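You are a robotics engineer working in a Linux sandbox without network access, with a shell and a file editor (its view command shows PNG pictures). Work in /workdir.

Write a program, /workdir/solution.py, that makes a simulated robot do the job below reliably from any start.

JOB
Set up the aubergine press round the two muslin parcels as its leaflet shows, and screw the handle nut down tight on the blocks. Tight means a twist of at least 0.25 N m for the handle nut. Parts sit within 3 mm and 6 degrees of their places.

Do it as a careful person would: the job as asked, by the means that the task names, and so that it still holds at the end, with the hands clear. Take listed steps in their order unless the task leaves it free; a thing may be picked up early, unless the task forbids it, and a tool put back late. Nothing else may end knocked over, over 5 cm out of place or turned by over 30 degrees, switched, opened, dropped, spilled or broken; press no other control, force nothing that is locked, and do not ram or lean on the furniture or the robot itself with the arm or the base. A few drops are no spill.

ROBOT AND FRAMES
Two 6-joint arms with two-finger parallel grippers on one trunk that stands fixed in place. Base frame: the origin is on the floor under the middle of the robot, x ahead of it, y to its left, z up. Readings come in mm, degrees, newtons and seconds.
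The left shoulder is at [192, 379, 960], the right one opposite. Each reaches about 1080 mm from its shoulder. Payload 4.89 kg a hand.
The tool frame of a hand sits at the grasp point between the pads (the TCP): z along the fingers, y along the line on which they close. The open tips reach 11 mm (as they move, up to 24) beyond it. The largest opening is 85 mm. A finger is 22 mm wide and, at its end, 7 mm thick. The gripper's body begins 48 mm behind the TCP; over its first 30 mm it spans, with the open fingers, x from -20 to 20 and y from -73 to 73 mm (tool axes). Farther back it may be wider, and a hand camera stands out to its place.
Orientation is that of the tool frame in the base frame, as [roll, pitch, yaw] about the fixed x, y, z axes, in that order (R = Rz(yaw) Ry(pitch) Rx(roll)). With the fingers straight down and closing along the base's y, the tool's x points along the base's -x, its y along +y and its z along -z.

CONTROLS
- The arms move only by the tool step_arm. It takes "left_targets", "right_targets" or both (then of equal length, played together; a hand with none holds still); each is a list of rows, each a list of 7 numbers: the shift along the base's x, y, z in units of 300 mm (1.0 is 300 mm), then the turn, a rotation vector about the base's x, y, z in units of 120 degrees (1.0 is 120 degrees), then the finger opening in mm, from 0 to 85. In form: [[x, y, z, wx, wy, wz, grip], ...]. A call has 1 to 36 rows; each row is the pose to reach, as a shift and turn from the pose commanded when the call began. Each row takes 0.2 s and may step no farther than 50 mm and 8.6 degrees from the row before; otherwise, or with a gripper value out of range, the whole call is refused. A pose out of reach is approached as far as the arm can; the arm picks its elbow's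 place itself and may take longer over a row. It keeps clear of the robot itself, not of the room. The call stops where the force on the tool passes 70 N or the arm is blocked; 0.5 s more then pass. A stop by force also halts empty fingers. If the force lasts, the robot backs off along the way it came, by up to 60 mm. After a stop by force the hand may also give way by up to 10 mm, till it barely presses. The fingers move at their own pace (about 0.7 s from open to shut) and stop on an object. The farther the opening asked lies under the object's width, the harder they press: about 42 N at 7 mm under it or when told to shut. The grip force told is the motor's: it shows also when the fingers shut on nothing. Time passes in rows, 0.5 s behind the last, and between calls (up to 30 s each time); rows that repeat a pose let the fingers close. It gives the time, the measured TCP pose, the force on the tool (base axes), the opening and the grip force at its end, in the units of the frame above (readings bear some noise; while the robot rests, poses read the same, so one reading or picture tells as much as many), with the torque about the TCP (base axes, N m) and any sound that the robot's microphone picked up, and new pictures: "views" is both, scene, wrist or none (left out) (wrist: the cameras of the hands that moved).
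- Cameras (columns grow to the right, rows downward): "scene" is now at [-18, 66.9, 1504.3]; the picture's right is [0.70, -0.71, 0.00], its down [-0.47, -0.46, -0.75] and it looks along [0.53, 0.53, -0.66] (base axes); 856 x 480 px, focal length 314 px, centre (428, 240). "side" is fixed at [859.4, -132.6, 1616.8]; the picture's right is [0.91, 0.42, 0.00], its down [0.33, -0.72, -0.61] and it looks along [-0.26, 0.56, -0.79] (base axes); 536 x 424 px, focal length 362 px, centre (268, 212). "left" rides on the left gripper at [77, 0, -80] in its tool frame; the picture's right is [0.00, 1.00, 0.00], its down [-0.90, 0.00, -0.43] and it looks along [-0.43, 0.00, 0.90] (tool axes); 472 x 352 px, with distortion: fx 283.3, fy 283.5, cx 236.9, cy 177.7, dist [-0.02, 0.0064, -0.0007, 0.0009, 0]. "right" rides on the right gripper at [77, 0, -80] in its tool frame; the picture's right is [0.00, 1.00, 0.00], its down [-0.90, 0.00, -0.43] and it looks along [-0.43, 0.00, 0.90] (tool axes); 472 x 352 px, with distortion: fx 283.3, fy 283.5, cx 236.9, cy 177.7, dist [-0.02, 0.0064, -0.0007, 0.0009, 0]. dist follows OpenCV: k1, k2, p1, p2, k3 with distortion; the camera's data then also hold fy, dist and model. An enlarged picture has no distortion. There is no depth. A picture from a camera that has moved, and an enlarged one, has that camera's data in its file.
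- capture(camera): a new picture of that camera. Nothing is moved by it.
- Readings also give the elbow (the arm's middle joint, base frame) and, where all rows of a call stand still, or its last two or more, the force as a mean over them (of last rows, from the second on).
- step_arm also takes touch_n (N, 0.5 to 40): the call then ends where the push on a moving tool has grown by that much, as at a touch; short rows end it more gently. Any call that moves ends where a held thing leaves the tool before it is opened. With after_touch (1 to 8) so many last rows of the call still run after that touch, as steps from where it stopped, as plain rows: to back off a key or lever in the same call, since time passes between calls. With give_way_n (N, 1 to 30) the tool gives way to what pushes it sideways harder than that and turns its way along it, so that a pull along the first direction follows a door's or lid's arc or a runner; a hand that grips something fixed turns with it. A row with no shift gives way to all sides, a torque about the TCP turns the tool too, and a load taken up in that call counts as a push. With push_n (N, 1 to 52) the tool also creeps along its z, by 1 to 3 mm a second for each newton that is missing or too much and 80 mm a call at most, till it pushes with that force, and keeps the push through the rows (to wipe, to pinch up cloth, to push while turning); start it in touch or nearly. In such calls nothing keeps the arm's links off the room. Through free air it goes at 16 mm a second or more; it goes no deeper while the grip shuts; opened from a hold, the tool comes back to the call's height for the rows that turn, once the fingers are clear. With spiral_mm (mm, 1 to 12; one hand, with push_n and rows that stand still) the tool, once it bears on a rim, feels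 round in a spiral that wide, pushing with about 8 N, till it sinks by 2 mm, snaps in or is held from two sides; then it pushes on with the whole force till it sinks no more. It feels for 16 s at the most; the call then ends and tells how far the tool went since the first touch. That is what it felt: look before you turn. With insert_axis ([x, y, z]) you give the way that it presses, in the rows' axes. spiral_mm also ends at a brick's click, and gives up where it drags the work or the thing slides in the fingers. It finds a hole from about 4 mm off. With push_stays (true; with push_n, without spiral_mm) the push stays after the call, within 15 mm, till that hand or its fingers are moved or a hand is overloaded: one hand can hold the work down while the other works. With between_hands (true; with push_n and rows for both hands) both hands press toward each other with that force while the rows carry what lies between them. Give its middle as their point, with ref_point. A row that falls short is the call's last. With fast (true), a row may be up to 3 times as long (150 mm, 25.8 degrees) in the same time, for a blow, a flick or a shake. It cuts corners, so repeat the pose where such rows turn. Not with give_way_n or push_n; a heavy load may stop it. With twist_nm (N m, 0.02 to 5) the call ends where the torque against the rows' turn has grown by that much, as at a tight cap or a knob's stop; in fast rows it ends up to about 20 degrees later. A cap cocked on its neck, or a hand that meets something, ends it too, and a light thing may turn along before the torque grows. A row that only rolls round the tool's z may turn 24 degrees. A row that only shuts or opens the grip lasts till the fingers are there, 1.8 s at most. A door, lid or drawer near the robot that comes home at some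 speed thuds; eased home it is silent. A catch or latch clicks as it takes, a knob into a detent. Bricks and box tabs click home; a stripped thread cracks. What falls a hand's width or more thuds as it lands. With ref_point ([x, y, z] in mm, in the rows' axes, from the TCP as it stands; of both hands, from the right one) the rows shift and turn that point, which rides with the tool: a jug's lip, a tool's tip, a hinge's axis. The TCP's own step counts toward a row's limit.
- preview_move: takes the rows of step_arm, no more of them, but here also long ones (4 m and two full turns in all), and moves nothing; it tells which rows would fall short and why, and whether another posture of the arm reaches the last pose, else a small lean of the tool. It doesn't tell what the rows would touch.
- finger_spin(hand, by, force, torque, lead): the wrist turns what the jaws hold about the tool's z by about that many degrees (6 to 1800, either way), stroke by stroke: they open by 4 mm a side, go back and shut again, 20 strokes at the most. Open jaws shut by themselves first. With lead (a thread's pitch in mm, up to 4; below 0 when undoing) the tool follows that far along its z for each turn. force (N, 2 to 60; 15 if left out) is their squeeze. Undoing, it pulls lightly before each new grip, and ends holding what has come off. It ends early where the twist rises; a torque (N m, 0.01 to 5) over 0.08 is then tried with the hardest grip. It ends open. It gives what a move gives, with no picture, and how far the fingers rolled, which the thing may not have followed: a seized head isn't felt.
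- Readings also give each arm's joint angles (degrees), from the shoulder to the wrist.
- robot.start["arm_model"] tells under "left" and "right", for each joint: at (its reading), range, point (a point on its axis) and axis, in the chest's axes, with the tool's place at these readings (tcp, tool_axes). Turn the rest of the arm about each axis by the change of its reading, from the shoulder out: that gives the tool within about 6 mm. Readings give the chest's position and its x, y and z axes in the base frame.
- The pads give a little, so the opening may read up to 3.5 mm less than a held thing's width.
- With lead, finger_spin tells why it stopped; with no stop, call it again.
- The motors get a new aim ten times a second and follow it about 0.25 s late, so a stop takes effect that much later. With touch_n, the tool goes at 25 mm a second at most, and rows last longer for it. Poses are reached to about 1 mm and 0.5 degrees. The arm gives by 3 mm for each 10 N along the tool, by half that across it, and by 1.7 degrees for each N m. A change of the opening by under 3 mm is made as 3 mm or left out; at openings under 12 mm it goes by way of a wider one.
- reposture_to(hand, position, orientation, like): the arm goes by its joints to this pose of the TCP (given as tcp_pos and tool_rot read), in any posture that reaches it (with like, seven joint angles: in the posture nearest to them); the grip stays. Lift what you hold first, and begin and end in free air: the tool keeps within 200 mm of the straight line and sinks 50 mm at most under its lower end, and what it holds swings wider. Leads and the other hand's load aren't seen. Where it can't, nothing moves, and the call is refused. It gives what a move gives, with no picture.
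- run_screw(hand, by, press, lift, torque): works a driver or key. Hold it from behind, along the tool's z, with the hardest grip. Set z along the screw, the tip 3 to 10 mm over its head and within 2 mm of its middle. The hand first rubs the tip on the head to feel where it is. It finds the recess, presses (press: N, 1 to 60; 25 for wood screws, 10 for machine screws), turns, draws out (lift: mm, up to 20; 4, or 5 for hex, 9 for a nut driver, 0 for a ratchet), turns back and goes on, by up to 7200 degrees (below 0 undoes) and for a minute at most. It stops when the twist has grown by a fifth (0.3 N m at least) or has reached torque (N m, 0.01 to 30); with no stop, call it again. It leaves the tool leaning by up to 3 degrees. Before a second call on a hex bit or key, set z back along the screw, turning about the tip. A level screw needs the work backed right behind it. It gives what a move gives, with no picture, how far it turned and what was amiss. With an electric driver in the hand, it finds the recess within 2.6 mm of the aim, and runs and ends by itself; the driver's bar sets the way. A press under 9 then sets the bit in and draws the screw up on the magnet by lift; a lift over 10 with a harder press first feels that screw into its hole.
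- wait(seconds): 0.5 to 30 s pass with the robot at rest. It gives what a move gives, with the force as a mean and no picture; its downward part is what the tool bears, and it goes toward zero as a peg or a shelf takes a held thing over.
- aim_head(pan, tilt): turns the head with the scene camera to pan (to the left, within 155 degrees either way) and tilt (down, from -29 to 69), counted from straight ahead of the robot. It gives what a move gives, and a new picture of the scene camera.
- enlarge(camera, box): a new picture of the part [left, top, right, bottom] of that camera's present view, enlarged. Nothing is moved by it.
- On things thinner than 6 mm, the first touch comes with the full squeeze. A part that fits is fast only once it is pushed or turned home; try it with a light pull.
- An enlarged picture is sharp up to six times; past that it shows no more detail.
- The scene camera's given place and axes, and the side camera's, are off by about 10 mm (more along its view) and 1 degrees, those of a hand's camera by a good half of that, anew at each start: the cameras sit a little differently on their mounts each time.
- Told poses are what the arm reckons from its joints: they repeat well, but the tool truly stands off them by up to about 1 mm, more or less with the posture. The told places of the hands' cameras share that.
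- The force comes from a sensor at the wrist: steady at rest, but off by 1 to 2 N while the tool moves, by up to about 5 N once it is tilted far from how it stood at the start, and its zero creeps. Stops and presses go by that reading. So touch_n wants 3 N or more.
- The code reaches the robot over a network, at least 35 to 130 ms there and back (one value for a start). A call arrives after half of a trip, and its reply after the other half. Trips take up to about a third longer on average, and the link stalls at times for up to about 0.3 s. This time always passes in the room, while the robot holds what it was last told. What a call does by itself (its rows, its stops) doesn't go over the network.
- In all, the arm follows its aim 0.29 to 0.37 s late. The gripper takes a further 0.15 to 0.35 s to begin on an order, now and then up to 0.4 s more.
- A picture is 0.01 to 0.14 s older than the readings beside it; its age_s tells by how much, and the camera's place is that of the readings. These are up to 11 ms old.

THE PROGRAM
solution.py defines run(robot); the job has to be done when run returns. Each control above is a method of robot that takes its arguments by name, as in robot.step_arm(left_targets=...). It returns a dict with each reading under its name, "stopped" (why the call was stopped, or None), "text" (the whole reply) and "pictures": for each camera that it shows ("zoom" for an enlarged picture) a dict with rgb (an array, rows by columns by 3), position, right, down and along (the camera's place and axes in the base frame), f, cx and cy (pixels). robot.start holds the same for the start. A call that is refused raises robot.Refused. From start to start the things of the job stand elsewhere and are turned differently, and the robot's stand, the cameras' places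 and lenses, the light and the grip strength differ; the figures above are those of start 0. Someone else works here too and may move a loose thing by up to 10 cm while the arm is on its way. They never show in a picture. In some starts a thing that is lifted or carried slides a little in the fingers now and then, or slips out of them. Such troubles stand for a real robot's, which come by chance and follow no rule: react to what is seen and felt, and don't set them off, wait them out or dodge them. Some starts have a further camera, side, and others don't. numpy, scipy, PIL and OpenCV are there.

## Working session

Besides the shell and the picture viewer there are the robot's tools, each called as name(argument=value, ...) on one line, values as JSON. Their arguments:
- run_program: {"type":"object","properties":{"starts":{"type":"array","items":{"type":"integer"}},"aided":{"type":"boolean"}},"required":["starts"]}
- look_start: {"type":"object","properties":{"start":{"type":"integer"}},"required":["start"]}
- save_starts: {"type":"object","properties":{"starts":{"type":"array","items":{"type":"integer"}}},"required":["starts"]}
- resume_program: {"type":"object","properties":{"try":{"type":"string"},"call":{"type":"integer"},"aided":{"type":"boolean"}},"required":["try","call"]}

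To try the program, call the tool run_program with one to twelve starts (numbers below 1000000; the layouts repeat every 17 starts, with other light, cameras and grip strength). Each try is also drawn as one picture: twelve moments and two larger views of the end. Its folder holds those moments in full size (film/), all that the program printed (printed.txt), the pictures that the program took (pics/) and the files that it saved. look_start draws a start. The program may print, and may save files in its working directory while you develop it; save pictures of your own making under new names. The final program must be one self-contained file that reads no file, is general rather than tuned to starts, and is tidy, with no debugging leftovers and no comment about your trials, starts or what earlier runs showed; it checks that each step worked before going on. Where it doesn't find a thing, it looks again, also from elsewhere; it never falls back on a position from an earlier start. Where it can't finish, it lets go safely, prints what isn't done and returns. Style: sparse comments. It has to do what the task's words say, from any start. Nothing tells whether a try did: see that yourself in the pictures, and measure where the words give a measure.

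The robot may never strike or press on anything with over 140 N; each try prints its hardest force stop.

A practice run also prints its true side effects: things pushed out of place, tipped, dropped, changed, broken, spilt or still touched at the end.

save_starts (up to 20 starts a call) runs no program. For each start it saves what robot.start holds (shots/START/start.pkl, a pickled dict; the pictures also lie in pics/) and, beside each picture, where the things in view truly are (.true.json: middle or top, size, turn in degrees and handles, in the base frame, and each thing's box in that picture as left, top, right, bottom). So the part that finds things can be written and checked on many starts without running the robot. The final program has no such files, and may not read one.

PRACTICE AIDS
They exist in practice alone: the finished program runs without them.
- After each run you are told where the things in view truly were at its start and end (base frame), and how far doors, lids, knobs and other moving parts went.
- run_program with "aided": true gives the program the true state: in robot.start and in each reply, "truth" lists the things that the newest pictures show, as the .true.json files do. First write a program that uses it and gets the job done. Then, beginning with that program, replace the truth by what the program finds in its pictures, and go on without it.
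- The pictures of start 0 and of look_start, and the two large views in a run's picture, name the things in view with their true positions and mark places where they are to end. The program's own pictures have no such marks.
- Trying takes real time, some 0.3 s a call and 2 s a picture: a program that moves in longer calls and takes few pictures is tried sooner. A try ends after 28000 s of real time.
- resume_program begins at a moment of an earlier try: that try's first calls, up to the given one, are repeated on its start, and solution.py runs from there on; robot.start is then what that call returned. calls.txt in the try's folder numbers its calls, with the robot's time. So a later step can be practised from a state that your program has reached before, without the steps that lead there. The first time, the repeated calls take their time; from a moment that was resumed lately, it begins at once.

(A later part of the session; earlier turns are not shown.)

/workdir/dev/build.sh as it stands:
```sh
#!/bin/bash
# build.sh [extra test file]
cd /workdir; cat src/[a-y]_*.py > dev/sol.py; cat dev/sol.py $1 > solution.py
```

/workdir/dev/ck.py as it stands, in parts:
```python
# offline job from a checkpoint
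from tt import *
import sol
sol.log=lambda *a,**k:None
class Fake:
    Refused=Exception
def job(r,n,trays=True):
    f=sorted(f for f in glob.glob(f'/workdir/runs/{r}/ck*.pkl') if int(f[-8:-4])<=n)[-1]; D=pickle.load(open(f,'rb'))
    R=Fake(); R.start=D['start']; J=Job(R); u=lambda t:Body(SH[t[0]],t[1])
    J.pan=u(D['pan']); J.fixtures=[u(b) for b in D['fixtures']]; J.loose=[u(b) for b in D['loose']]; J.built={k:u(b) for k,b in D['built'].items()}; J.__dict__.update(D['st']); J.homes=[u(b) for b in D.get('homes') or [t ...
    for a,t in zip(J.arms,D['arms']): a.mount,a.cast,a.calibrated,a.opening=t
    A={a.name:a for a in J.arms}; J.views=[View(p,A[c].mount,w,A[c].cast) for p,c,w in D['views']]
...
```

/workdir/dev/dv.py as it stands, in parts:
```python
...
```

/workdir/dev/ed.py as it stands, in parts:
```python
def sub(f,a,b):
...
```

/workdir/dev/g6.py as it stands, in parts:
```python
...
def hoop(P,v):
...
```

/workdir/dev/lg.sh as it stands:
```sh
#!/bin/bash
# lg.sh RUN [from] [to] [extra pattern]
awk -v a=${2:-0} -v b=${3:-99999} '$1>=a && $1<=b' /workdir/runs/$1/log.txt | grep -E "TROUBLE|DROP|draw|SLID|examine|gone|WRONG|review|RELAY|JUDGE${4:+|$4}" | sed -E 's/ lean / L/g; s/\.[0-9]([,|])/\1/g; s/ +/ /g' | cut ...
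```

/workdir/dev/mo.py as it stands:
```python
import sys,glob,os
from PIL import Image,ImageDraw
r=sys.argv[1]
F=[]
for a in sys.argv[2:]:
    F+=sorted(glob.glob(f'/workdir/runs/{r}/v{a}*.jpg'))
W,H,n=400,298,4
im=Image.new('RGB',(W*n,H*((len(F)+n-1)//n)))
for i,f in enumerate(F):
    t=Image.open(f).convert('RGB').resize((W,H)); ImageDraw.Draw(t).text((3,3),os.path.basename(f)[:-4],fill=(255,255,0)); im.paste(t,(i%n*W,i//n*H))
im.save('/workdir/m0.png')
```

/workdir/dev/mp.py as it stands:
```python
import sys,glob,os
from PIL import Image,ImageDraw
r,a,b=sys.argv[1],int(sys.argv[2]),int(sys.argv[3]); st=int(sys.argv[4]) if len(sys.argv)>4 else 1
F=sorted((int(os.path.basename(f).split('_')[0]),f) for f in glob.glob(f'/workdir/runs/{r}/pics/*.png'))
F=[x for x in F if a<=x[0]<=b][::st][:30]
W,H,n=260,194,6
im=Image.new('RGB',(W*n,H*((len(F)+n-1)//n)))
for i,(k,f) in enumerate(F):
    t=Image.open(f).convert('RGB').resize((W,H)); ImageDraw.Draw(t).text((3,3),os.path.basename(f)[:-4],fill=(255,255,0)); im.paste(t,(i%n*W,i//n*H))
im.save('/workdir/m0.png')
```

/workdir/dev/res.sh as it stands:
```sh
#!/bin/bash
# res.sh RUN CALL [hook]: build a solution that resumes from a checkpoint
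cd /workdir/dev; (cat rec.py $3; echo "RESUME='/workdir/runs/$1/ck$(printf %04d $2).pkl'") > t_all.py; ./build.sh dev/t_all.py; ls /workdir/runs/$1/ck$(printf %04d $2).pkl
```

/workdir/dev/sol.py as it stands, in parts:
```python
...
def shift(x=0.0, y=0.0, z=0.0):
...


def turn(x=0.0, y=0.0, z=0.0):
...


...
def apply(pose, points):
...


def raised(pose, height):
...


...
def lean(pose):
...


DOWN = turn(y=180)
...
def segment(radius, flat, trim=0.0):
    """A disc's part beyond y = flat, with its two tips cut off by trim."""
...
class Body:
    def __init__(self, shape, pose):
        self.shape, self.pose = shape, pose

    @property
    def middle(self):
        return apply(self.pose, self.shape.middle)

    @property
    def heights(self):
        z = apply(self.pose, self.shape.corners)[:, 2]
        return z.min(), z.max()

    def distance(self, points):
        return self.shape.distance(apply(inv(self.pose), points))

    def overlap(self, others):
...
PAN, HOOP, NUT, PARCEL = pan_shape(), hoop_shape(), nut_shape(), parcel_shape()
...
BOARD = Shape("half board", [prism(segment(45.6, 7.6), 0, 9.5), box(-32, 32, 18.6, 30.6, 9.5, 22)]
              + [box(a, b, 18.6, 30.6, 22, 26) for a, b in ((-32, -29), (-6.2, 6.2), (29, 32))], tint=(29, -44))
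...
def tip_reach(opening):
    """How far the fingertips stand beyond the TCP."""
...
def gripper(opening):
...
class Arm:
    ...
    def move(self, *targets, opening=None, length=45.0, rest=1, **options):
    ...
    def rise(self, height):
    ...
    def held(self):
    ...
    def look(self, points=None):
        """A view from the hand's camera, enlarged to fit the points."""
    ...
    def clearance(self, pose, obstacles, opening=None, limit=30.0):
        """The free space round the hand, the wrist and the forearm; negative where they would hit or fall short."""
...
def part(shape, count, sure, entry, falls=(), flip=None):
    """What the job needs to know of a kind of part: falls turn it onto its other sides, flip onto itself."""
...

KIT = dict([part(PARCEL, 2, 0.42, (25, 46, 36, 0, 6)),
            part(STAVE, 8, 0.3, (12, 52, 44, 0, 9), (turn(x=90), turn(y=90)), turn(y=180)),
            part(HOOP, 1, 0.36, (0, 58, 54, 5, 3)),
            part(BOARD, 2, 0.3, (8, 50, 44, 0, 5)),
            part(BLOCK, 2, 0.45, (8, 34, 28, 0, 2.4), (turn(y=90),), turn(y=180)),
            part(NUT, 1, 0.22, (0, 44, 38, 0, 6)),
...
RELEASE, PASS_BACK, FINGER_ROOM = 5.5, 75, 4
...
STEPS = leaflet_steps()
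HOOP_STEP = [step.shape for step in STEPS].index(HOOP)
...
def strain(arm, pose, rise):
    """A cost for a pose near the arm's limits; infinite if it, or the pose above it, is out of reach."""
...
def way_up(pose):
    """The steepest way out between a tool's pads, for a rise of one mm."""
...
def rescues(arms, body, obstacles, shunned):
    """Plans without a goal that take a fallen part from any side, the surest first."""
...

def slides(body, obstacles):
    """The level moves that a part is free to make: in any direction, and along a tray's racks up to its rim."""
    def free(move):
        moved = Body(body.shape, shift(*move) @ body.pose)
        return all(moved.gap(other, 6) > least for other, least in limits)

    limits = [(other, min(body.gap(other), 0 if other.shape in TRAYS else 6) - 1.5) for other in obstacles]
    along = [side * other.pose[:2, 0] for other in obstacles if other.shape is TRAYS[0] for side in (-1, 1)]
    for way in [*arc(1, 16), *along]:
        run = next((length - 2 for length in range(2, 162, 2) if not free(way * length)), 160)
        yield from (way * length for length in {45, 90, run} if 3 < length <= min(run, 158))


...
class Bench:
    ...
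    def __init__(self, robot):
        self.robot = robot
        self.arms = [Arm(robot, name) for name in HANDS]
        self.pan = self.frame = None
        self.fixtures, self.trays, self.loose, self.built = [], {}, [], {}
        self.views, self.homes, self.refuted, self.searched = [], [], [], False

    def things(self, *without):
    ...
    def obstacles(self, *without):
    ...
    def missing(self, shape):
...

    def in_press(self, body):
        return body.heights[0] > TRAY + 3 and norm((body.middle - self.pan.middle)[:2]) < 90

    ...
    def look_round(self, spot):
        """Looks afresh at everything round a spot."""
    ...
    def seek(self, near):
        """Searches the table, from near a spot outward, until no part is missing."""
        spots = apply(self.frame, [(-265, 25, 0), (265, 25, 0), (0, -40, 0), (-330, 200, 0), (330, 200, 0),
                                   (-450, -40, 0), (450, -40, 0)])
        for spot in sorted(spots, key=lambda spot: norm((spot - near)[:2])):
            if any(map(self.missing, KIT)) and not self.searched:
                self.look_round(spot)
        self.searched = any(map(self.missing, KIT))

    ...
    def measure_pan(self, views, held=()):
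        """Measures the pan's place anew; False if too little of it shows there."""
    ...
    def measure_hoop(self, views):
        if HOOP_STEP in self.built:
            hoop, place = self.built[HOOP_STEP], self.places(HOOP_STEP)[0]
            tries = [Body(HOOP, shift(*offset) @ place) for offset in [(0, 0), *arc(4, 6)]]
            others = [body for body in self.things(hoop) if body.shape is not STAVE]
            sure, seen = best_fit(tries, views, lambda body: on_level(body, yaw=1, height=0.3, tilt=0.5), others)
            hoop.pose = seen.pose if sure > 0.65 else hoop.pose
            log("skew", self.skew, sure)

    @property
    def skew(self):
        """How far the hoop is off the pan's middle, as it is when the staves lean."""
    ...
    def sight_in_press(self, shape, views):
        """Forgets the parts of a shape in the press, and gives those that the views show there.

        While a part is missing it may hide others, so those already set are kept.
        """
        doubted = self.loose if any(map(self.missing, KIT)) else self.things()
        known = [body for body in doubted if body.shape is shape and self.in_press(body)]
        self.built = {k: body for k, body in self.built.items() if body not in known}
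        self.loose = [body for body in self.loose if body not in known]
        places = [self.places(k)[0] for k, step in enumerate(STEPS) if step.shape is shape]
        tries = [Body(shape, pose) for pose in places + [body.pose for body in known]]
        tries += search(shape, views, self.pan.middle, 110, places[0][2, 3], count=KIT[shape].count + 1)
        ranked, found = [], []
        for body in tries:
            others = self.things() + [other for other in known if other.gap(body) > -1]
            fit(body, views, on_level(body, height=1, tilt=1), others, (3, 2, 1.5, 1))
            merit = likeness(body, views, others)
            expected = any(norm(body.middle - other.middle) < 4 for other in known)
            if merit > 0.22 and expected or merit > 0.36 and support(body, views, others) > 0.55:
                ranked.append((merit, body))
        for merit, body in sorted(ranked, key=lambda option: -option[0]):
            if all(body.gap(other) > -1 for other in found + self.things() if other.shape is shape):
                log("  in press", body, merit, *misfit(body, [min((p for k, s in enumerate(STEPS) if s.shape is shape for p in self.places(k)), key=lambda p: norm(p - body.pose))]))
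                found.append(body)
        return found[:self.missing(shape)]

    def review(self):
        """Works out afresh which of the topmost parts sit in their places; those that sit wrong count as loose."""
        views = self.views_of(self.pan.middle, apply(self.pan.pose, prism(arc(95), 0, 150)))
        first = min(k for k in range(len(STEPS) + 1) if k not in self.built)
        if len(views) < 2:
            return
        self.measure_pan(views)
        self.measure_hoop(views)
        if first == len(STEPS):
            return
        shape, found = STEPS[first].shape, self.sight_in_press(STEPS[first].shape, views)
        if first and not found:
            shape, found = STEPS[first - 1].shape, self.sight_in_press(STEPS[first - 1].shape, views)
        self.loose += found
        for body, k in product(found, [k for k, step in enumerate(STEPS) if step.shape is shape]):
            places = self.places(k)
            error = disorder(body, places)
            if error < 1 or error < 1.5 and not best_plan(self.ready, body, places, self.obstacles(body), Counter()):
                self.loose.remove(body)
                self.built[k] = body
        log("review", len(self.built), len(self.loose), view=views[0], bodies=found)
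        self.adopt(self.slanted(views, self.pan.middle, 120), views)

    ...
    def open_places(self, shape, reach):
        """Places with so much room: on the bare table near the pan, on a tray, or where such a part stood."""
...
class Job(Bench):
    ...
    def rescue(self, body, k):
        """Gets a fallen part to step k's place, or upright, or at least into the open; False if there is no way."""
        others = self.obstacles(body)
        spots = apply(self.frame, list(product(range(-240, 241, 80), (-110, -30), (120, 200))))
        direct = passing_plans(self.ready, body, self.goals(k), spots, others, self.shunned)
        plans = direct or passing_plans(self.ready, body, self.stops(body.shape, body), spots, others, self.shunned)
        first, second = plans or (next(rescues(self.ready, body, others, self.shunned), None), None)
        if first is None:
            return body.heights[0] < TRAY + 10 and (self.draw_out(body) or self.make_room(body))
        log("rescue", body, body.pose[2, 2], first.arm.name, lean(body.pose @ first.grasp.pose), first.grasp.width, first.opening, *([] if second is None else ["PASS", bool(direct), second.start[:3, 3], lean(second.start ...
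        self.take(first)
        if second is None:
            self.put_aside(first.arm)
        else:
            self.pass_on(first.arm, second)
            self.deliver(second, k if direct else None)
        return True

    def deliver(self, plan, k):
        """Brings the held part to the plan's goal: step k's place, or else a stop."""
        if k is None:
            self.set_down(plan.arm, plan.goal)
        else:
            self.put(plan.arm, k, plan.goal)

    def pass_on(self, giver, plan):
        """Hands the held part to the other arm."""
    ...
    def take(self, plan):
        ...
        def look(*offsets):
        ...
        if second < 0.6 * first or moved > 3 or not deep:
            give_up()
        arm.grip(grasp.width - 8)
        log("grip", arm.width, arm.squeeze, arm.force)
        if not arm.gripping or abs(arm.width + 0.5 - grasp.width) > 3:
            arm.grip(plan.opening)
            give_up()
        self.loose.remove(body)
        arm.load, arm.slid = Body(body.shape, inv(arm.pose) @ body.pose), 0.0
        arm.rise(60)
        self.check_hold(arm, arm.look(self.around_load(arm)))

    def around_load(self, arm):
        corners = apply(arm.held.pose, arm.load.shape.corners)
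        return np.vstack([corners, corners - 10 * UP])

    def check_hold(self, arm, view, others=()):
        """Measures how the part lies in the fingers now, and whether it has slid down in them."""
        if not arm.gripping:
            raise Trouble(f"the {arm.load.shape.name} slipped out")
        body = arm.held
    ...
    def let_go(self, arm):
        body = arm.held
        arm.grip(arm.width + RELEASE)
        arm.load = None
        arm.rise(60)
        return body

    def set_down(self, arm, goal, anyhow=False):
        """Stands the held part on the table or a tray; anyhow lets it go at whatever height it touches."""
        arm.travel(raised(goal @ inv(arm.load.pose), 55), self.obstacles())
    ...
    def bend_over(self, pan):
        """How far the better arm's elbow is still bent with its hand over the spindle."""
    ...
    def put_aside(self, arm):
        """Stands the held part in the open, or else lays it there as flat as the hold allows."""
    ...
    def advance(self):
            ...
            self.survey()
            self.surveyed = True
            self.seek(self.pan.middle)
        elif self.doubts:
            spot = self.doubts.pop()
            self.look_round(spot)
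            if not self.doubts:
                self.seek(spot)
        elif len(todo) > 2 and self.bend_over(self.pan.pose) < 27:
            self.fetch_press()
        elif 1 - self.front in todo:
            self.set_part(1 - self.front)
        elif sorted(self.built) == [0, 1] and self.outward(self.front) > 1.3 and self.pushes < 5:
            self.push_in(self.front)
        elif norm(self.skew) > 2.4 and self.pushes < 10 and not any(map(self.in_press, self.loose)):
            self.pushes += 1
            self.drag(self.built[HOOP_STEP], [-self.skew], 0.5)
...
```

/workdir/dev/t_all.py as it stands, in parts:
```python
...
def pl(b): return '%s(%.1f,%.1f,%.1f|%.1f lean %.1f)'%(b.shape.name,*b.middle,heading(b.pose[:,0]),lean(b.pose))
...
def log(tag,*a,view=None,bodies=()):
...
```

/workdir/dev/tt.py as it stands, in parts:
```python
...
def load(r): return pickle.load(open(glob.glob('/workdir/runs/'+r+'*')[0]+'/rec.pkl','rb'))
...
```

```bash
cd /workdir/dev; python3 - <<'E'
from tt import *
for r,a in (('051_start65',540),('051_start56',740)):
  D=load(r); last=None
  for p in D['pics']:
    if p['n']>=a and p['truth']:
        s=sorted((t['name'][:5],np.round(t['centre']).astype(int).tolist(),int(t['yaw'])) for t in p['truth'] if t['name'] in('pressing block','red press pan'))
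        if s!=last and len(s)==3: print(p['n'],s); last=s
E
python3 mo.py 051_start65 0543_pl 0569_rev 0589_pl 0708
```

```text
540 [('press', [747, -51, 852], 172), ('press', [782, -57, 852], 172), ('red p', [762, -63, 813], -8)]
543 [('press', [747, -51, 852], 172), ('press', [782, -57, 852], 171), ('red p', [762, -63, 813], -8)]
559 [('press', [747, -51, 852], 174), ('press', [782, -48, 854], 177), ('red p', [762, -63, 813], -8)]
598 [('press', [747, -51, 852], 174), ('press', [782, -49, 854], 177), ('red p', [762, -63, 813], -8)]
640 [('press', [747, -51, 852], 174), ('press', [782, -49, 854], 177), ('red p', [763, -63, 813], -8)]
647 [('press', [747, -51, 852], 175), ('press', [782, -51, 852], 174), ('red p', [763, -63, 813], -8)]
692 [('press', [747, -51, 852], 174), ('press', [782, -52, 852], 173), ('red p', [763, -63, 813], -8)]
708 [('press', [747, -51, 852], 174), ('press', [781, -52, 852], 172), ('red p', [762, -63, 813], -8)]
742 [('press', [825, 46, 852], 98), ('press', [830, 12, 852], 98), ('red p', [818, 27, 813], -82)]
760 [('press', [825, 47, 852], 99), ('press', [831, 13, 852], 97), ('red p', [818, 27, 813], -82)]
897 [('press', [826, 47, 852], 99), ('press', [831, 13, 852], 97), ('red p', [818, 27, 813], -82)]
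917 [('press', [826, 47, 852], 98), ('press', [831, 13, 852], 97), ('red p', [818, 27, 813], -82)]
```

View /workdir/m0.png

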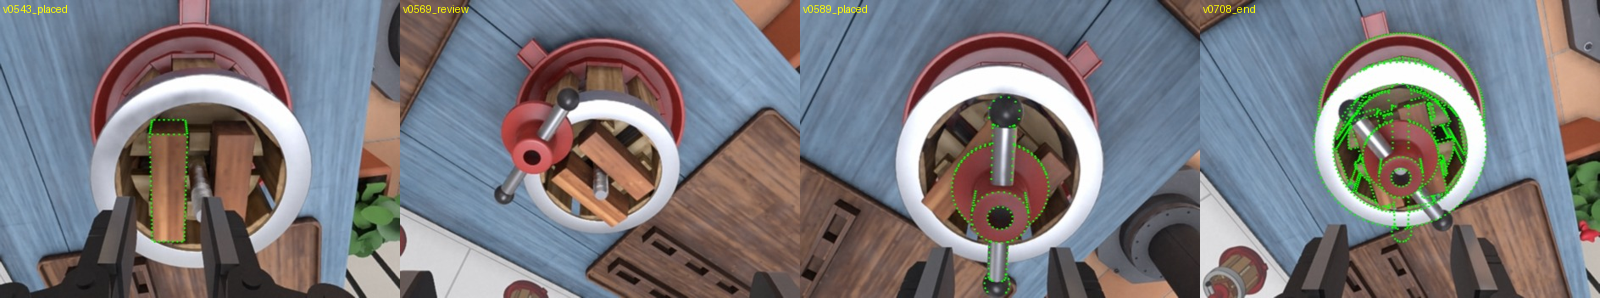

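```bash
cd /workdir/runs; for d in 03[5-9]_start* 04[0-4]_start*; do [ -f $d/log.txt ] || continue; if ! grep -q DROP $d/log.txt; then n=$(grep -c " cal " $d/log.txt); s=$(awk '/ plan /{p=$5} /left the tool|slipped out/{if($0~/TROUBLE|STOP/ && p!=""){print p; p=""}}' $d/log.txt | sed 's/(.*//' | tr '\n' ' '); echo "$d arms=$n $s"; fi; done | awk '{printf "%s; ", $0} END{print ""}' | sed 's/_start/_/g'
```

```text
035_35 arms=0 ; 036_35 arms=0 ; 037_35 arms=0 stave ; 038_35 arms=0 ; 039_35 arms=0 ; 040_46 arms=2 ; 040_47 arms=2 ; 040_48 arms=2 stave ; 040_49 arms=2 parcel ; 040_50 arms=2 ; 040_51 arms=1 ; 040_52 arms=2 ; 040_53 arms=2 parcel parcel ; 040_54 arms=2 parcel stave ; 040_55 arms=2 ; 040_56 arms=2 ; 040_57 arms=2 ; 041_53 arms=0 ; 042_53 arms=0 ; 043_47 arms=2 ; 043_48 arms=2 ; 043_49 arms=2 ; 043_56 arms=2 ; 044_58 arms=2 ; 044_59 arms=2 ; 044_60 arms=2 ; 044_61 arms=2 ; 044_62 arms=2 ; 044_63 arms=2 ; 044_64 arms=2 stave block ; 044_65 arms=2 half ; 044_66 arms=2 ; 044_67 arms=2 parcel stave half ; 044_68 arms=1 stave ; 044_69 arms=2 ; 
```

```bash
cd /workdir/dev; python3 - <<'E'
from tt import *
D=load('051_start51')
for p in D['pics']:
    T=[t for t in p['truth'] or [] if 'parcel' in t['name']]
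    if T and p['n'] in(25,27,78,103): print(p['n'],T)
print(PARCEL.corners.min(0),PARCEL.corners.max(0)); print(segment(43.2,7.6,9.7).round(1)[[0,1,-2,-1]])
E
python3 mo.py 051_start51 0078 0103 0133 0158 0080 0082 0085 0088
```

```text
25 [{'name': 'muslin parcel', 'centre': [907.0, 367.0, 771.0], 'size': [86.0, 36.0, 52.0], 'yaw': -43.0, 'tilt': 0, 'foot_top_z': [745.0, 797.0]}, {'name': 'muslin parcel', 'centre': [992.0, 287.0, 771.0], 'size': [86.0, 36.0, 52.0], 'yaw': -43.0, 'tilt': 0, 'foot_top_z': [745.0, 797.0]}]
27 [{'name': 'muslin parcel', 'centre': [907.0, 367.0, 771.0], 'size': [86.0, 36.0, 52.0], 'yaw': -43.0, 'tilt': 0, 'foot_top_z': [745.0, 797.0]}, {'name': 'muslin parcel', 'centre': [992.0, 287.0, 771.0], 'size': [86.0, 36.0, 52.0], 'yaw': -43.0, 'tilt': 0, 'foot_top_z': [745.0, 797.0]}]
78 [{'name': 'muslin parcel', 'centre': [899.0, 382.0, 763.0], 'size': [86.0, 36.0, 52.0], 'yaw': -89.0, 'tilt': 90, 'foot_top_z': [735.0, 790.0]}, {'name': 'muslin parcel', 'centre': [718.0, 464.0, 792.0], 'size': [86.0, 36.0, 52.0], 'yaw': -39.0, 'tilt': 0, 'foot_top_z': [766.0, 818.0]}]
103 [{'name': 'muslin parcel', 'centre': [910.0, 367.0, 763.0], 'size': [86.0, 36.0, 52.0], 'yaw': 0.0, 'tilt': 90, 'foot_top_z': [735.0, 790.0]}, {'name': 'muslin parcel', 'centre': [718.0, 464.0, 792.0], 'size': [86.0, 36.0, 52.0], 'yaw': -39.0, 'tilt': 0, 'foot_top_z': [766.0, 818.0]}]
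[-40.64   7.6    0.  ] [40.64 43.2  51.9 ]
[[ 40.6  14.7]
 [ 37.9  20.7]
 [-40.6   7.6]
 [ 40.6   7.6]]
```

View /workdir/m0.png

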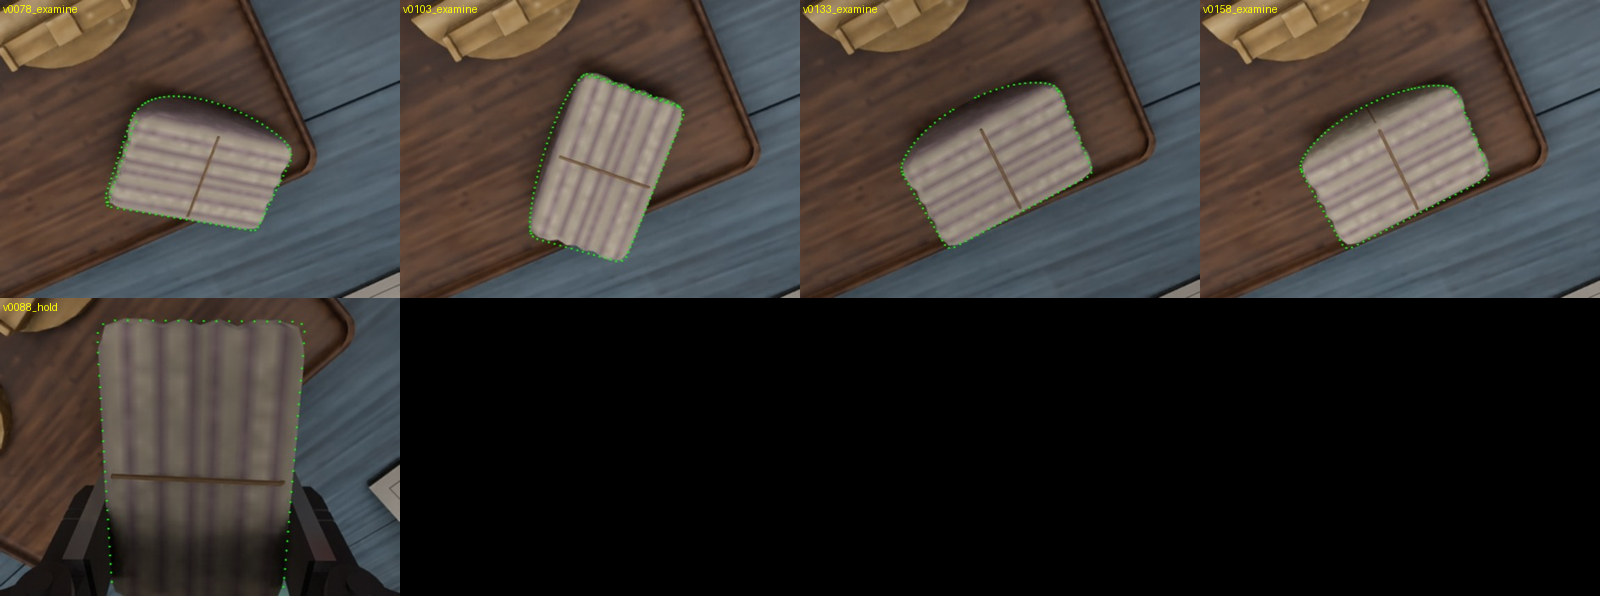

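```bash
cd /workdir/dev; cat ed.py; cat > e20.py <<'EOF'
from ed import *
sub(E,'''KIT = dict([part(PARCEL, 2, 0.42, (25, 46, 36, 0, 6)),''','''KIT = dict([part(PARCEL, 2, 0.42, (25, 46, 36, 0, 6), (turn(x=90), turn(x=-90))),''')
sub(E,'''part(BOARD, 2, 0.3, (8, 50, 44, 0, 5)),''','''part(BOARD, 2, 0.3, (8, 50, 44, 0, 5), (turn(x=124), turn(x=180), turn(x=-133))),''')
sub(E,'''def slides(body, obstacles):''','''def tipping_plan(arms, body, places, obstacles, shunned):
    """One arm's plan to take a fallen part and lean it so far at one of the places that it drops onto its foot."""
    for plan in islice(rescues(arms, body, obstacles, shunned), 200):
        hold, opening = plan.grasp.pose, plan.grasp.width + RELEASE
        for slope, yaw in product((-61, 61), range(0, 360, 30)):
            tool = turn(z=yaw) @ turn(x=slope) @ DOWN
            leaning = Body(body.shape, tool @ inv(hold))
            if leaning.pose[2, 2] < 0.85 or Body(gripper(round(opening)), tool).heights[0] < leaning.heights[0] + 2:
                continue
            for place in places:
                goal = shift(*np.subtract(place, (*leaning.middle[:2], leaning.heights[0]))) @ leaning.pose
                way = [shift(*way_up(tool) * height) @ goal @ hold for height in (0, 20)]
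                if min(map(Body(body.shape, goal).gap, obstacles)) > 4 and all(
                        strain(plan.arm, pose, 60) < 5 and plan.arm.clearance(pose, obstacles, opening) > 1
                        for pose in way):
                    return plan._replace(goal=goal)
    return None


def slides(body, obstacles):''')
sub(F,'''        self.views, self.homes, self.refuted, self.searched = [], [], [], False
''','''        self.views, self.homes, self.refuted = [], [], []
        self.searched = self.shaken = False
''')
sub(F,'''    def in_press(self, body):''','''    @property
    def complete(self):
        return not any(map(self.missing, KIT))

    def in_press(self, body):''')
sub(F,'''            if any(map(self.missing, KIT)) and not self.searched:
                self.look_round(spot)
        self.searched = any(map(self.missing, KIT))''','''            if not self.complete and not self.searched:
                self.look_round(spot)
        self.searched = not self.complete''')
sub(F,'''        doubted = self.loose if any(map(self.missing, KIT)) else self.things()''','''        doubted = self.things() if self.complete else self.loose''')
sub(F,'''            hoop.pose = seen.pose if sure > 0.65 else hoop.pose
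            log("skew", self.skew, sure)
''','''            hoop.pose = seen.pose if sure > 0.65 else hoop.pose
            log("skew", self.skew, sure)
            if sure < 0.5 and len(views) > 1:
                del self.built[HOOP_STEP]
''')
sub(F,'''        first = min(k for k in range(len(STEPS) + 1) if k not in self.built)
        if len(views) < 2:
            return
        self.measure_pan(views)
        self.measure_hoop(views)
''','''        self.shaken = bool(self.built) and not self.complete
        if len(views) < 2:
            return
        self.measure_pan(views)
        self.measure_hoop(views)
        first = min(k for k in range(len(STEPS) + 1) if k not in self.built)
''')
sub(F,'''        first, second = plans or (next(rescues(self.ready, body, others, self.shunned), None), None)
        if first is None:''','''        first, second = plans or (self.one_handed(body, others), None)
        if first is None:''')
sub(F,'''        if second is None:
            self.put_aside(first.arm)
        else:
            self.pass_on(first.arm, second)
            self.deliver(second, k if direct else None)
        return True
''','''        if second is not None:
            self.pass_on(first.arm, second)
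            self.deliver(second, k if direct else None)
            self.shaken = self.shaken or bool(direct)
        elif first.goal is not None:
            self.set_down(first.arm, first.goal)
        else:
            self.put_aside(first.arm)
        return True

    def one_handed(self, body, others):
        places = self.open_places(body.shape, body.shape.radius + 5)
        plan = body.shape is PARCEL and tipping_plan(self.ready, body, places, others, self.shunned)
        return plan or next(rescues(self.ready, body, others, self.shunned), None)
''')
sub(F,'''        """Brings the held part to the plan's goal: step k's place, or else a stop."""
        if k is None:
            self.set_down(plan.arm, plan.goal)
        else:''','''        """Brings the held part to step k's place, or else to a stop; after a fall the press is looked over first."""
        if k is None:
            self.set_down(plan.arm, plan.goal)
        elif self.shaken and self.missing(plan.body.shape) == 1 == sum(map(self.missing, KIT)):
            self.put_aside(plan.arm)
        else:''')
sub(F,'''        arm.load, arm.slid = Body(body.shape, inv(arm.pose) @ body.pose), 0.0
        arm.rise(60)
        self.check_hold(arm, arm.look(self.around_load(arm)))
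''','''        arm.load, arm.slid = Body(body.shape, inv(arm.pose) @ body.pose), 0.0
        self.lift(arm)
        self.check_hold(arm, arm.look(self.around_load(arm)))

    def lift(self, arm):
        """Lifts the part just taken, out from under the hoop if it lies beside the basket."""
        outward = (arm.held.middle - self.pan.middle)[:2]
        way = [Body(arm.load.shape, raised(arm.held.pose, height)) for height in (20, 40, 60)]
        if HOOP_STEP in self.built and norm(outward) > 60 and min(map(self.built[HOOP_STEP].gap, way)) < 4:
            arm.move(raised(arm.pose, 8), shift(*outward * 14 / norm(outward), 18) @ arm.pose, length=8)
        arm.rise(60)
''')
sub(F,'''        arm.load = None
        arm.rise(60)
        return body
''','''        arm.load = None
        if abs(arm.pose[2, 1]) > 0.7:
            arm.move(shift(*way_up(arm.pose) * 20) @ arm.pose, length=5)
        arm.rise(60)
        return body
''')
sub(F,'''        elif len(todo) > 2 and self.bend_over(self.pan.pose) < 27:''','''        elif self.shaken and self.complete and not any(map(self.in_press, self.loose)):
            self.review()
        elif len(todo) > 2 and self.bend_over(self.pan.pose) < 27:''')
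EOF
python3 e20.py; cat > hook_c.py <<'E'
STOP=2; CAP=1500
E
./res.sh 051_start51 78 hook_c.py; cat > u3.py <<'E'
from ck import *
import sys
for n in sys.argv[1:]:
  J=job('051_start51',int(n))
  b=[b for b in J.loose if b.shape is PARCEL][0]
  t=time.time(); p=J.one_handed(b,J.obstacles(b)); print(pl(b),time.time()-t,p.goal is not None and (pl(Body(PARCEL,p.goal)),apply(p.grasp.pose,(0,0,tip_reach(53))),lean(b.pose@p.grasp.pose)))
E
python3 u3.py 78 103 133 158 184 210 236 260
```

```text
def sub(f,a,b):
    f='/workdir/'+f; s=open(f).read(); assert s.count(a)==1,(f,s.count(a),a); open(f,'w').write(s.replace(a,b))
def cut(f,a,b,new):
    f='/workdir/'+f; s=open(f).read(); i=s.index(a); j=s.index(b,i) if b else len(s); open(f,'w').write(s[:i]+new+s[j:])
A,B,C,D,E,F=['src/'+n+'.py' for n in('a_shapes','b_vision','c_search','d_arm','e_grasps','f_job')]
/workdir/runs/051_start51/ck0078.pkl
parcel(897.2,379.6,763.8|-88.7 lean 86.5) 2.533107042312622 ('parcel(989.4,286.2,775.5|-129.9 lean 29.0)', array([-20.58,  22.62,  26.  ]), np.float64(36.146325960159935))
parcel(909.0,365.5,763.4|-0.3 lean 83.8) 2.587275266647339 ('parcel(989.4,286.2,774.6|-145.6 lean 29.0)', array([-15.91,  14.  ,  26.  ]), np.float64(19.01853765766981))
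parcel(909.7,364.3,765.4|-45.3 lean 84.6) 3.574293613433838 False
parcel(906.6,364.9,764.7|133.9 lean 88.8) 3.436938762664795 False
parcel(989.4,285.3,762.2|45.2 lean 81.4) 1.1156365871429443 ('parcel(989.4,286.2,775.6|-128.6 lean 29.0)', array([-20.61,  22.63,  26.  ]), np.float64(36.8818562539699))
parcel(990.0,284.4,765.8|45.5 lean 82.5) 1.0351450443267822 ('parcel(989.4,286.2,775.6|-129.1 lean 29.0)', array([-20.6 ,  22.63,  26.  ]), np.float64(36.67106832590539))
parcel(991.4,287.7,764.6|1.7 lean 88.6) 1.7490715980529785 ('parcel(989.4,286.2,774.5|-146.2 lean 29.0)', array([-15.93,  14.  ,  26.  ]), np.float64(18.050649723059838))
parcel(907.8,364.1,764.6|135.9 lean 87.2) 4.269287109375 False
```

```bash
cd /workdir/dev; cat > e21.py <<'EOF'
from ed import *
sub(F,'''        elif self.shaken and self.missing(plan.body.shape) == 1 == sum(map(self.missing, KIT)):
            self.put_aside(plan.arm)
''','''        elif self.shaken and sum(map(self.missing, KIT)) == 1:
            self.put_aside(plan.arm)
            self.doubts.insert(0, self.pan.middle)
''')
EOF
python3 e21.py; ./res.sh 051_start51 78 hook_c.py
```

```text
/workdir/runs/051_start51/ck0078.pkl
```

resume_program(try="051_start51", call=78, aided=true)

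```text
start 51: the program ran to its end; ended at 323 s after 42 calls; force stops 0; side effects: none; picture: runs/052_start51/film.png
truly, at the start (base frame, mm): red press pan middle [696.0, 438.0, 813.0], turned -39.0 degrees; basket stave middle [398.0, 667.0, 795.0], turned 91.0 degrees; basket stave middle [563.0, 682.0, 795.0], turned 152.0 degrees; basket stave middle [547.0, 644.0, 795.0], turned -41.0 degrees; basket stave middle [541.0, 496.0, 795.0], turned -124.0 degrees; basket stave middle [573.0, 823.0, 790.0], turned -137.0 degrees; basket stave middle [504.0, 728.0, 795.0], turned 27.0 degrees; basket stave middle [626.0, 773.0, 790.0], turned -141.0 degrees; basket stave middle [639.0, 657.0, 795.0], turned -41.0 degrees; steel hoop middle [477.0, 570.0, 754.0], turned -125.0 degrees; muslin parcel middle [907.0, 367.0, 771.0], turned -43.0 degrees; half board middle [860.0, 316.0, 758.0], turned -43.0 degrees; pressing block middle [741.0, 234.0, 757.0], turned 141.0 degrees; muslin parcel middle [992.0, 287.0, 771.0], turned -43.0 degrees; half board middle [945.0, 237.0, 758.0], turned -43.0 degrees; pressing block middle [804.0, 230.0, 757.0], turned -43.0 degrees
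truly, at the end (base frame, mm): red press pan middle [696.0, 438.0, 813.0], turned -39.0 degrees; basket stave middle [398.0, 667.0, 795.0], turned 91.0 degrees; basket stave middle [563.0, 682.0, 795.0], turned 152.0 degrees; basket stave middle [547.0, 644.0, 795.0], turned -41.0 degrees; basket stave middle [541.0, 496.0, 795.0], turned -124.0 degrees; basket stave middle [573.0, 823.0, 790.0], turned -137.0 degrees; basket stave middle [504.0, 728.0, 795.0], turned 27.0 degrees; basket stave middle [626.0, 773.0, 790.0], turned -141.0 degrees; basket stave middle [639.0, 657.0, 795.0], turned -41.0 degrees; steel hoop middle [477.0, 570.0, 754.0], turned -125.0 degrees; muslin parcel middle [683.0, 424.0, 792.0], turned 143.0 degrees; half board middle [857.0, 305.0, 758.0], turned -42.0 degrees; pressing block middle [741.0, 234.0, 757.0], turned 141.0 degrees; muslin parcel middle [718.0, 464.0, 792.0], turned -39.0 degrees; half board middle [945.0, 237.0, 758.0], turned -43.0 degrees; pressing block middle [804.0, 230.0, 757.0], turned -43.0 degrees
reached 2 []
```

```bash
cd /workdir/dev; cut -c1-170 ../runs/052_start51/log.txt | grep -v " pan " | head -40; python3 mp.py 052_start51 0 9999 | head; ls ../runs/052_start51/pics | head -50 | tr '\n' ' '
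```

```text
  79  204s === ck 1
  79  204s rescue parcel(897.2,379.6,763.8|-88.7 lean 86.5) -0.06 left 36.15 53 68
  81  210s look parcel(897.8,380.2,763.8|-88.7 lean 86.5) [0.53 0.53 0.  ] 0.89
  82  214s down [ 0.67  0.15 -0.25 -0.04  0.29 -0.17] [ 0.5  0.  -0.2] None
  82  214s bite 179 184
  83  214s look parcel(897.5,380.4,763.8|-88.8 lean 86.5) [-0.27  0.2   0.  ] 0.62
  84  217s grip 52.70 38.40 [ 0.6  0.1 -0.3]
  86  219s hold [ 0.01 -0.02 -0.   -0.01 -0.04 -0.02] 0.75 52.70 [1.3 4.5] 0.57 0.56
  88  223s hold [ 0.09  0.01  0.31 -0.06 -0.17  0.02] 0.78 52.70 [3.9 0. ] 0.65 0.59
  89  228s set_down [ 0.13 -0.21  0.47  0.33 -0.12 -0.02] [ 0.9 -0.5 -0.8] stopped in row 20 (left 
  92  234s === ck 1
  99  253s tray [-0.35  1.59 -0.11] 0.88
 106  287s examine parcel(981.5,295.7,771.0|-128.2 lean 0.0) 0.66 parcel(981.6,296.0,770.3|-128.0 lean 3.4) 0.94 0.90
 106  287s found parcel(981.6,296.0,770.3|-128.0 lean 3.4) 1.93
 106  287s === ck 1
 106  287s plan 1 parcel(981.6,296.0,770.3|-128.0 lean 3.4) left 20.00 34.50 50.50 4.01 direct
 108  299s look parcel(982.7,296.4,770.3|-127.6 lean 3.4) [1.04 0.43 0.  ] 0.95
 109  303s down [ 0.19  0.06 -0.76 -0.11 -0.24  0.05] [-0.5  0.2  0.3] None
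 110  303s look parcel(983.6,296.6,770.3|-129.1 lean 3.4) [0.97 0.22 0.  ] 0.69
 111  306s grip 34.00 30.80 [-0.4  0.3  0.2]
 113  307s hold [ 0.01  0.48 -0.01  0.02  0.    0.07] 0.58 34.00 [ 2.6 -7.5] 0.68 0.59
 115  314s hold [0.   0.24 0.   0.01 0.01 0.04] 0.71 34.00 [-0.02  0.  ] 0.70 0.70
 116  319s set [ 0.08  0.17  1.12 -0.21 -0.34 -0.08] [-0.5 -0.3  2.4] [-0.07 -0.08  0.01] None
 117  319s seat [ 1.16  0.25 -0.  ] 0.74 height -1.12 0.73
 120  323s   other 0 [ 1.06 -0.83  0.01] 0.64 0.89
 120  323s placed 1 [-1.1  -0.04 -0.02] 2.38 0.96
 120  323s === ck 2
100_zoom.json 100_zoom.png 104_zoom.json 104_zoom.png 106_zoom.json 106_zoom.png 109_zoom.json 109_zoom.png 112_zoom.json 112_zoom.png 119_left.json 119_left.png 121_left.json 121_left.png 125_left.json 125_left.png 128_zoom.json 128_zoom.png 130_zoom.json 130_zoom.png 134_zoom.json 134_zoom.png 136_zoom.json 136_zoom.png 139_zoom.json 139_zoom.png 142_zoom.json 142_zoom.png 144_zoom.json 144_zoom.png 147_zoom.json 147_zoom.png 150_zoom.json 150_zoom.png 
```

View /workdir/m0.png

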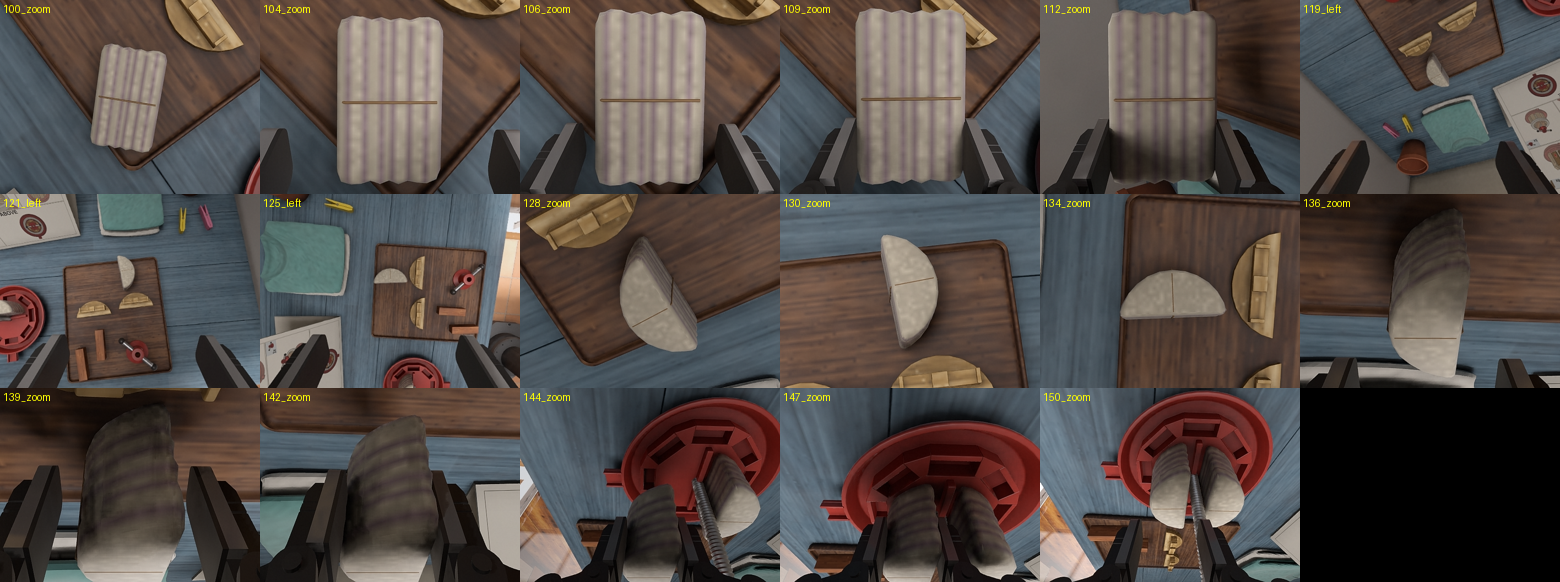

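```bash
cd /workdir/dev; cat > hook_c.py <<'E'
STOP=13; CAP=1800
E
./res.sh 051_start62 348 hook_c.py; ls ../runs/051_start59/ck06* ../runs/051_start65/ck05* ../runs/051_start52/ck00* | xargs -n1 basename | tr '\n' ' '
```

```text
/workdir/runs/051_start62/ck0348.pkl
ck0000.pkl ck0028.pkl ck0042.pkl ck0057.pkl ck0075.pkl ck0098.pkl ck0602.pkl ck0632.pkl ck0517.pkl ck0529.pkl ck0543.pkl ck0557.pkl ck0575.pkl ck0589.pkl 
```

resume_program(try="051_start62", call=348, aided=true)

```text
start 62: the program ran to its end; ended at 1250 s after 147 calls; force stops 0; side effects: none; picture: runs/053_start62/film.png
truly, at the start (base frame, mm): red press pan middle [764.0, -6.0, 813.0], turned 91.0 degrees; basket stave middle [799.0, 355.0, 795.0], turned 18.0 degrees; basket stave middle [883.0, 205.0, 795.0], turned -26.0 degrees; basket stave middle [946.0, 174.0, 795.0], turned -123.0 degrees; basket stave middle [850.0, 160.0, 795.0], turned -90.0 degrees; basket stave middle [990.0, 262.0, 790.0], turned 128.0 degrees; basket stave middle [895.0, 303.0, 795.0], turned 112.0 degrees; basket stave middle [889.0, 243.0, 795.0], turned -4.0 degrees; basket stave middle [896.0, 136.0, 795.0], turned -67.0 degrees; steel hoop middle [738.0, 229.0, 754.0], turned -148.0 degrees; muslin parcel middle [888.0, -238.0, 771.0], turned -94.0 degrees; half board middle [831.0, -219.0, 758.0], turned -85.0 degrees; pressing block middle [720.0, -193.0, 757.0], turned -94.0 degrees; muslin parcel middle [880.0, -354.0, 771.0], turned -94.0 degrees; half board middle [810.0, -349.0, 758.0], turned -94.0 degrees; pressing block middle [716.0, -245.0, 757.0], turned -94.0 degrees
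truly, at the end (base frame, mm): red press pan middle [764.0, -6.0, 813.0], turned 91.0 degrees; basket stave middle [701.0, -8.0, 802.0], turned -88.0 degrees; basket stave middle [808.0, -5.0, 802.0], turned -89.0 degrees; basket stave middle [793.0, -44.0, 802.0], turned -133.0 degrees; basket stave middle [718.0, -46.0, 802.0], turned 136.0 degrees; basket stave middle [753.0, 47.0, 802.0], turned -179.0 degrees; basket stave middle [716.0, 31.0, 802.0], turned -133.0 degrees; basket stave middle [792.0, 33.0, 802.0], turned -44.0 degrees; basket stave middle [756.0, -61.0, 802.0], turned 2.0 degrees; steel hoop middle [754.0, -6.0, 845.0], turned 137.0 degrees; muslin parcel middle [780.0, -7.0, 792.0], turned -88.0 degrees; half board middle [782.0, -6.0, 831.0], turned -88.0 degrees; pressing block middle [720.0, -193.0, 757.0], turned -94.0 degrees; muslin parcel middle [729.0, -7.0, 792.0], turned 91.0 degrees; half board middle [728.0, -8.0, 831.0], turned 92.0 degrees; pressing block middle [716.0, -245.0, 757.0], turned -94.0 degrees
reached 13 ["the right arm didn't arrive (stopped in row ", "the right arm didn't arrive (stopped in row "]
```

```bash
cd /workdir/dev; ./lg.sh 053_start62 0 9999 'rescue|found|plan|placed' | head -50; cat > hook_c.py <<'E'
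STOP=15; CAP=1800
E
./res.sh 051_start59 602 hook_c.py
```

```text
 361 831s review 11 4
 367 872s examine half board(782,-103,756|7.9 L47.0) 0.88 half board(782,-103,752|7.1 L45.3) 0.95 0.62
 367 872s found half board(782,-103,752|7.1 L45.3) 1.65
 373 891s review 11 5
 373 891s rescue half board(782,-103,752|7.1 L45.3) -0.70 right 45.28 38 45
 381 940s TROUBLE the right arm didn't arrive (stopped in row 8 (right hand): the held thing left the tool; the commanded pose is now the measured one
 397 967s review 11 4
 403 991s examine half board(872,-51,758|6.5 L5.6) 0.62 half board(873,-51,754|6.1 L0.8) 0.85 0.71
 403 991s found half board(873,-51,754|6.1 L0.8) 1.43
 409 1008s review 11 5
 409 1008s plan 11 half board(809,-349,758|-93.9 L0.0) right 0.00 12.40 28.40 1.63 direct
 417 1027s TROUBLE the right arm didn't arrive (stopped in row 19 (right hand): the held thing left the tool; the commanded pose is now the measured o
 433 1057s review 11 4
 439 1098s examine half board(741,-125,753|-0.0 L56.0) 0.91 half board(741,-125,753|-0.2 L55.8) 0.90 0.62
 439 1098s found half board(741,-125,753|-0.1 L56.0) 1.98
 445 1117s review 11 5
 445 1117s rescue half board(741,-125,753|-0.1 L56.0) -0.56 right 34.00 9.50 24.50 PASS False [665.16 249.1 832. ] 45.00 12 [742.1 189.52 745. ]
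 466 1196s plan 11 half board(715,189,758|90.0 L0.0) left 0.00 12.40 28.40 0.38 direct
 480 1219s placed 11 [ 0.83 -0.31 -0.05] 0.52 0.86
 480 1219s plan 12 half board(873,-51,754|6.1 L0.8) right 7.00 12.40 28.40 3.41 direct
 495 1250s placed 12 [0.89 0.42 0.21] 0.67 0.91
/workdir/runs/051_start59/ck0602.pkl
```

resume_program(try="051_start59", call=602, aided=true)

```text
start 59: the program ran to its end; ended at 1480 s after 21 calls; force stops 0; side effects: none; picture: runs/054_start59/film.png
truly, at the start (base frame, mm): red press pan middle [779.0, -114.0, 813.0], turned 92.0 degrees; basket stave middle [988.0, 227.0, 790.0], turned 74.0 degrees; basket stave middle [850.0, 180.0, 795.0], turned -90.0 degrees; basket stave middle [882.0, 240.0, 795.0], turned -54.0 degrees; basket stave middle [762.0, 245.0, 795.0], turned -131.0 degrees; basket stave middle [717.0, 243.0, 795.0], turned 180.0 degrees; basket stave middle [942.0, 247.0, 795.0], turned -97.0 degrees; basket stave middle [881.0, 137.0, 795.0], turned -153.0 degrees; basket stave middle [920.0, 60.0, 795.0], turned -90.0 degrees; steel hoop middle [720.0, 110.0, 754.0], turned -16.0 degrees; muslin parcel middle [890.0, -331.0, 771.0], turned -87.0 degrees; half board middle [826.0, -307.0, 758.0], turned -69.0 degrees; pressing block middle [718.0, -305.0, 757.0], turned -87.0 degrees; muslin parcel middle [895.0, -447.0, 771.0], turned -87.0 degrees; half board middle [826.0, -450.0, 758.0], turned -87.0 degrees; pressing block middle [703.0, -390.0, 757.0], turned -86.0 degrees
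truly, at the end (base frame, mm): red press pan middle [779.0, -114.0, 813.0], turned 92.0 degrees; basket stave middle [825.0, -112.0, 802.0], turned -88.0 degrees; basket stave middle [769.0, -60.0, 802.0], turned -178.0 degrees; basket stave middle [734.0, -153.0, 802.0], turned -44.0 degrees; basket stave middle [716.0, -116.0, 802.0], turned 92.0 degrees; basket stave middle [731.0, -77.0, 802.0], turned 47.0 degrees; basket stave middle [807.0, -75.0, 802.0], turned 137.0 degrees; basket stave middle [810.0, -151.0, 802.0], turned 47.0 degrees; basket stave middle [772.0, -168.0, 802.0], turned 1.0 degrees; steel hoop middle [771.0, -113.0, 845.0], turned 172.0 degrees; muslin parcel middle [796.0, -113.0, 792.0], turned -88.0 degrees; half board middle [743.0, -115.0, 831.0], turned 91.0 degrees; pressing block middle [770.0, -97.0, 852.0], turned 92.0 degrees; muslin parcel middle [745.0, -115.0, 792.0], turned 91.0 degrees; half board middle [797.0, -113.0, 831.0], turned -88.0 degrees; pressing block middle [771.0, -131.0, 852.0], turned -88.0 degrees
reached 15 []
```

```bash
cd /workdir/dev; cat > hook_c.py <<'E'
STOP=99; CAP=1800
E
./res.sh 051_start65 557 hook_c.py
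```

```text
/workdir/runs/051_start65/ck0557.pkl
```

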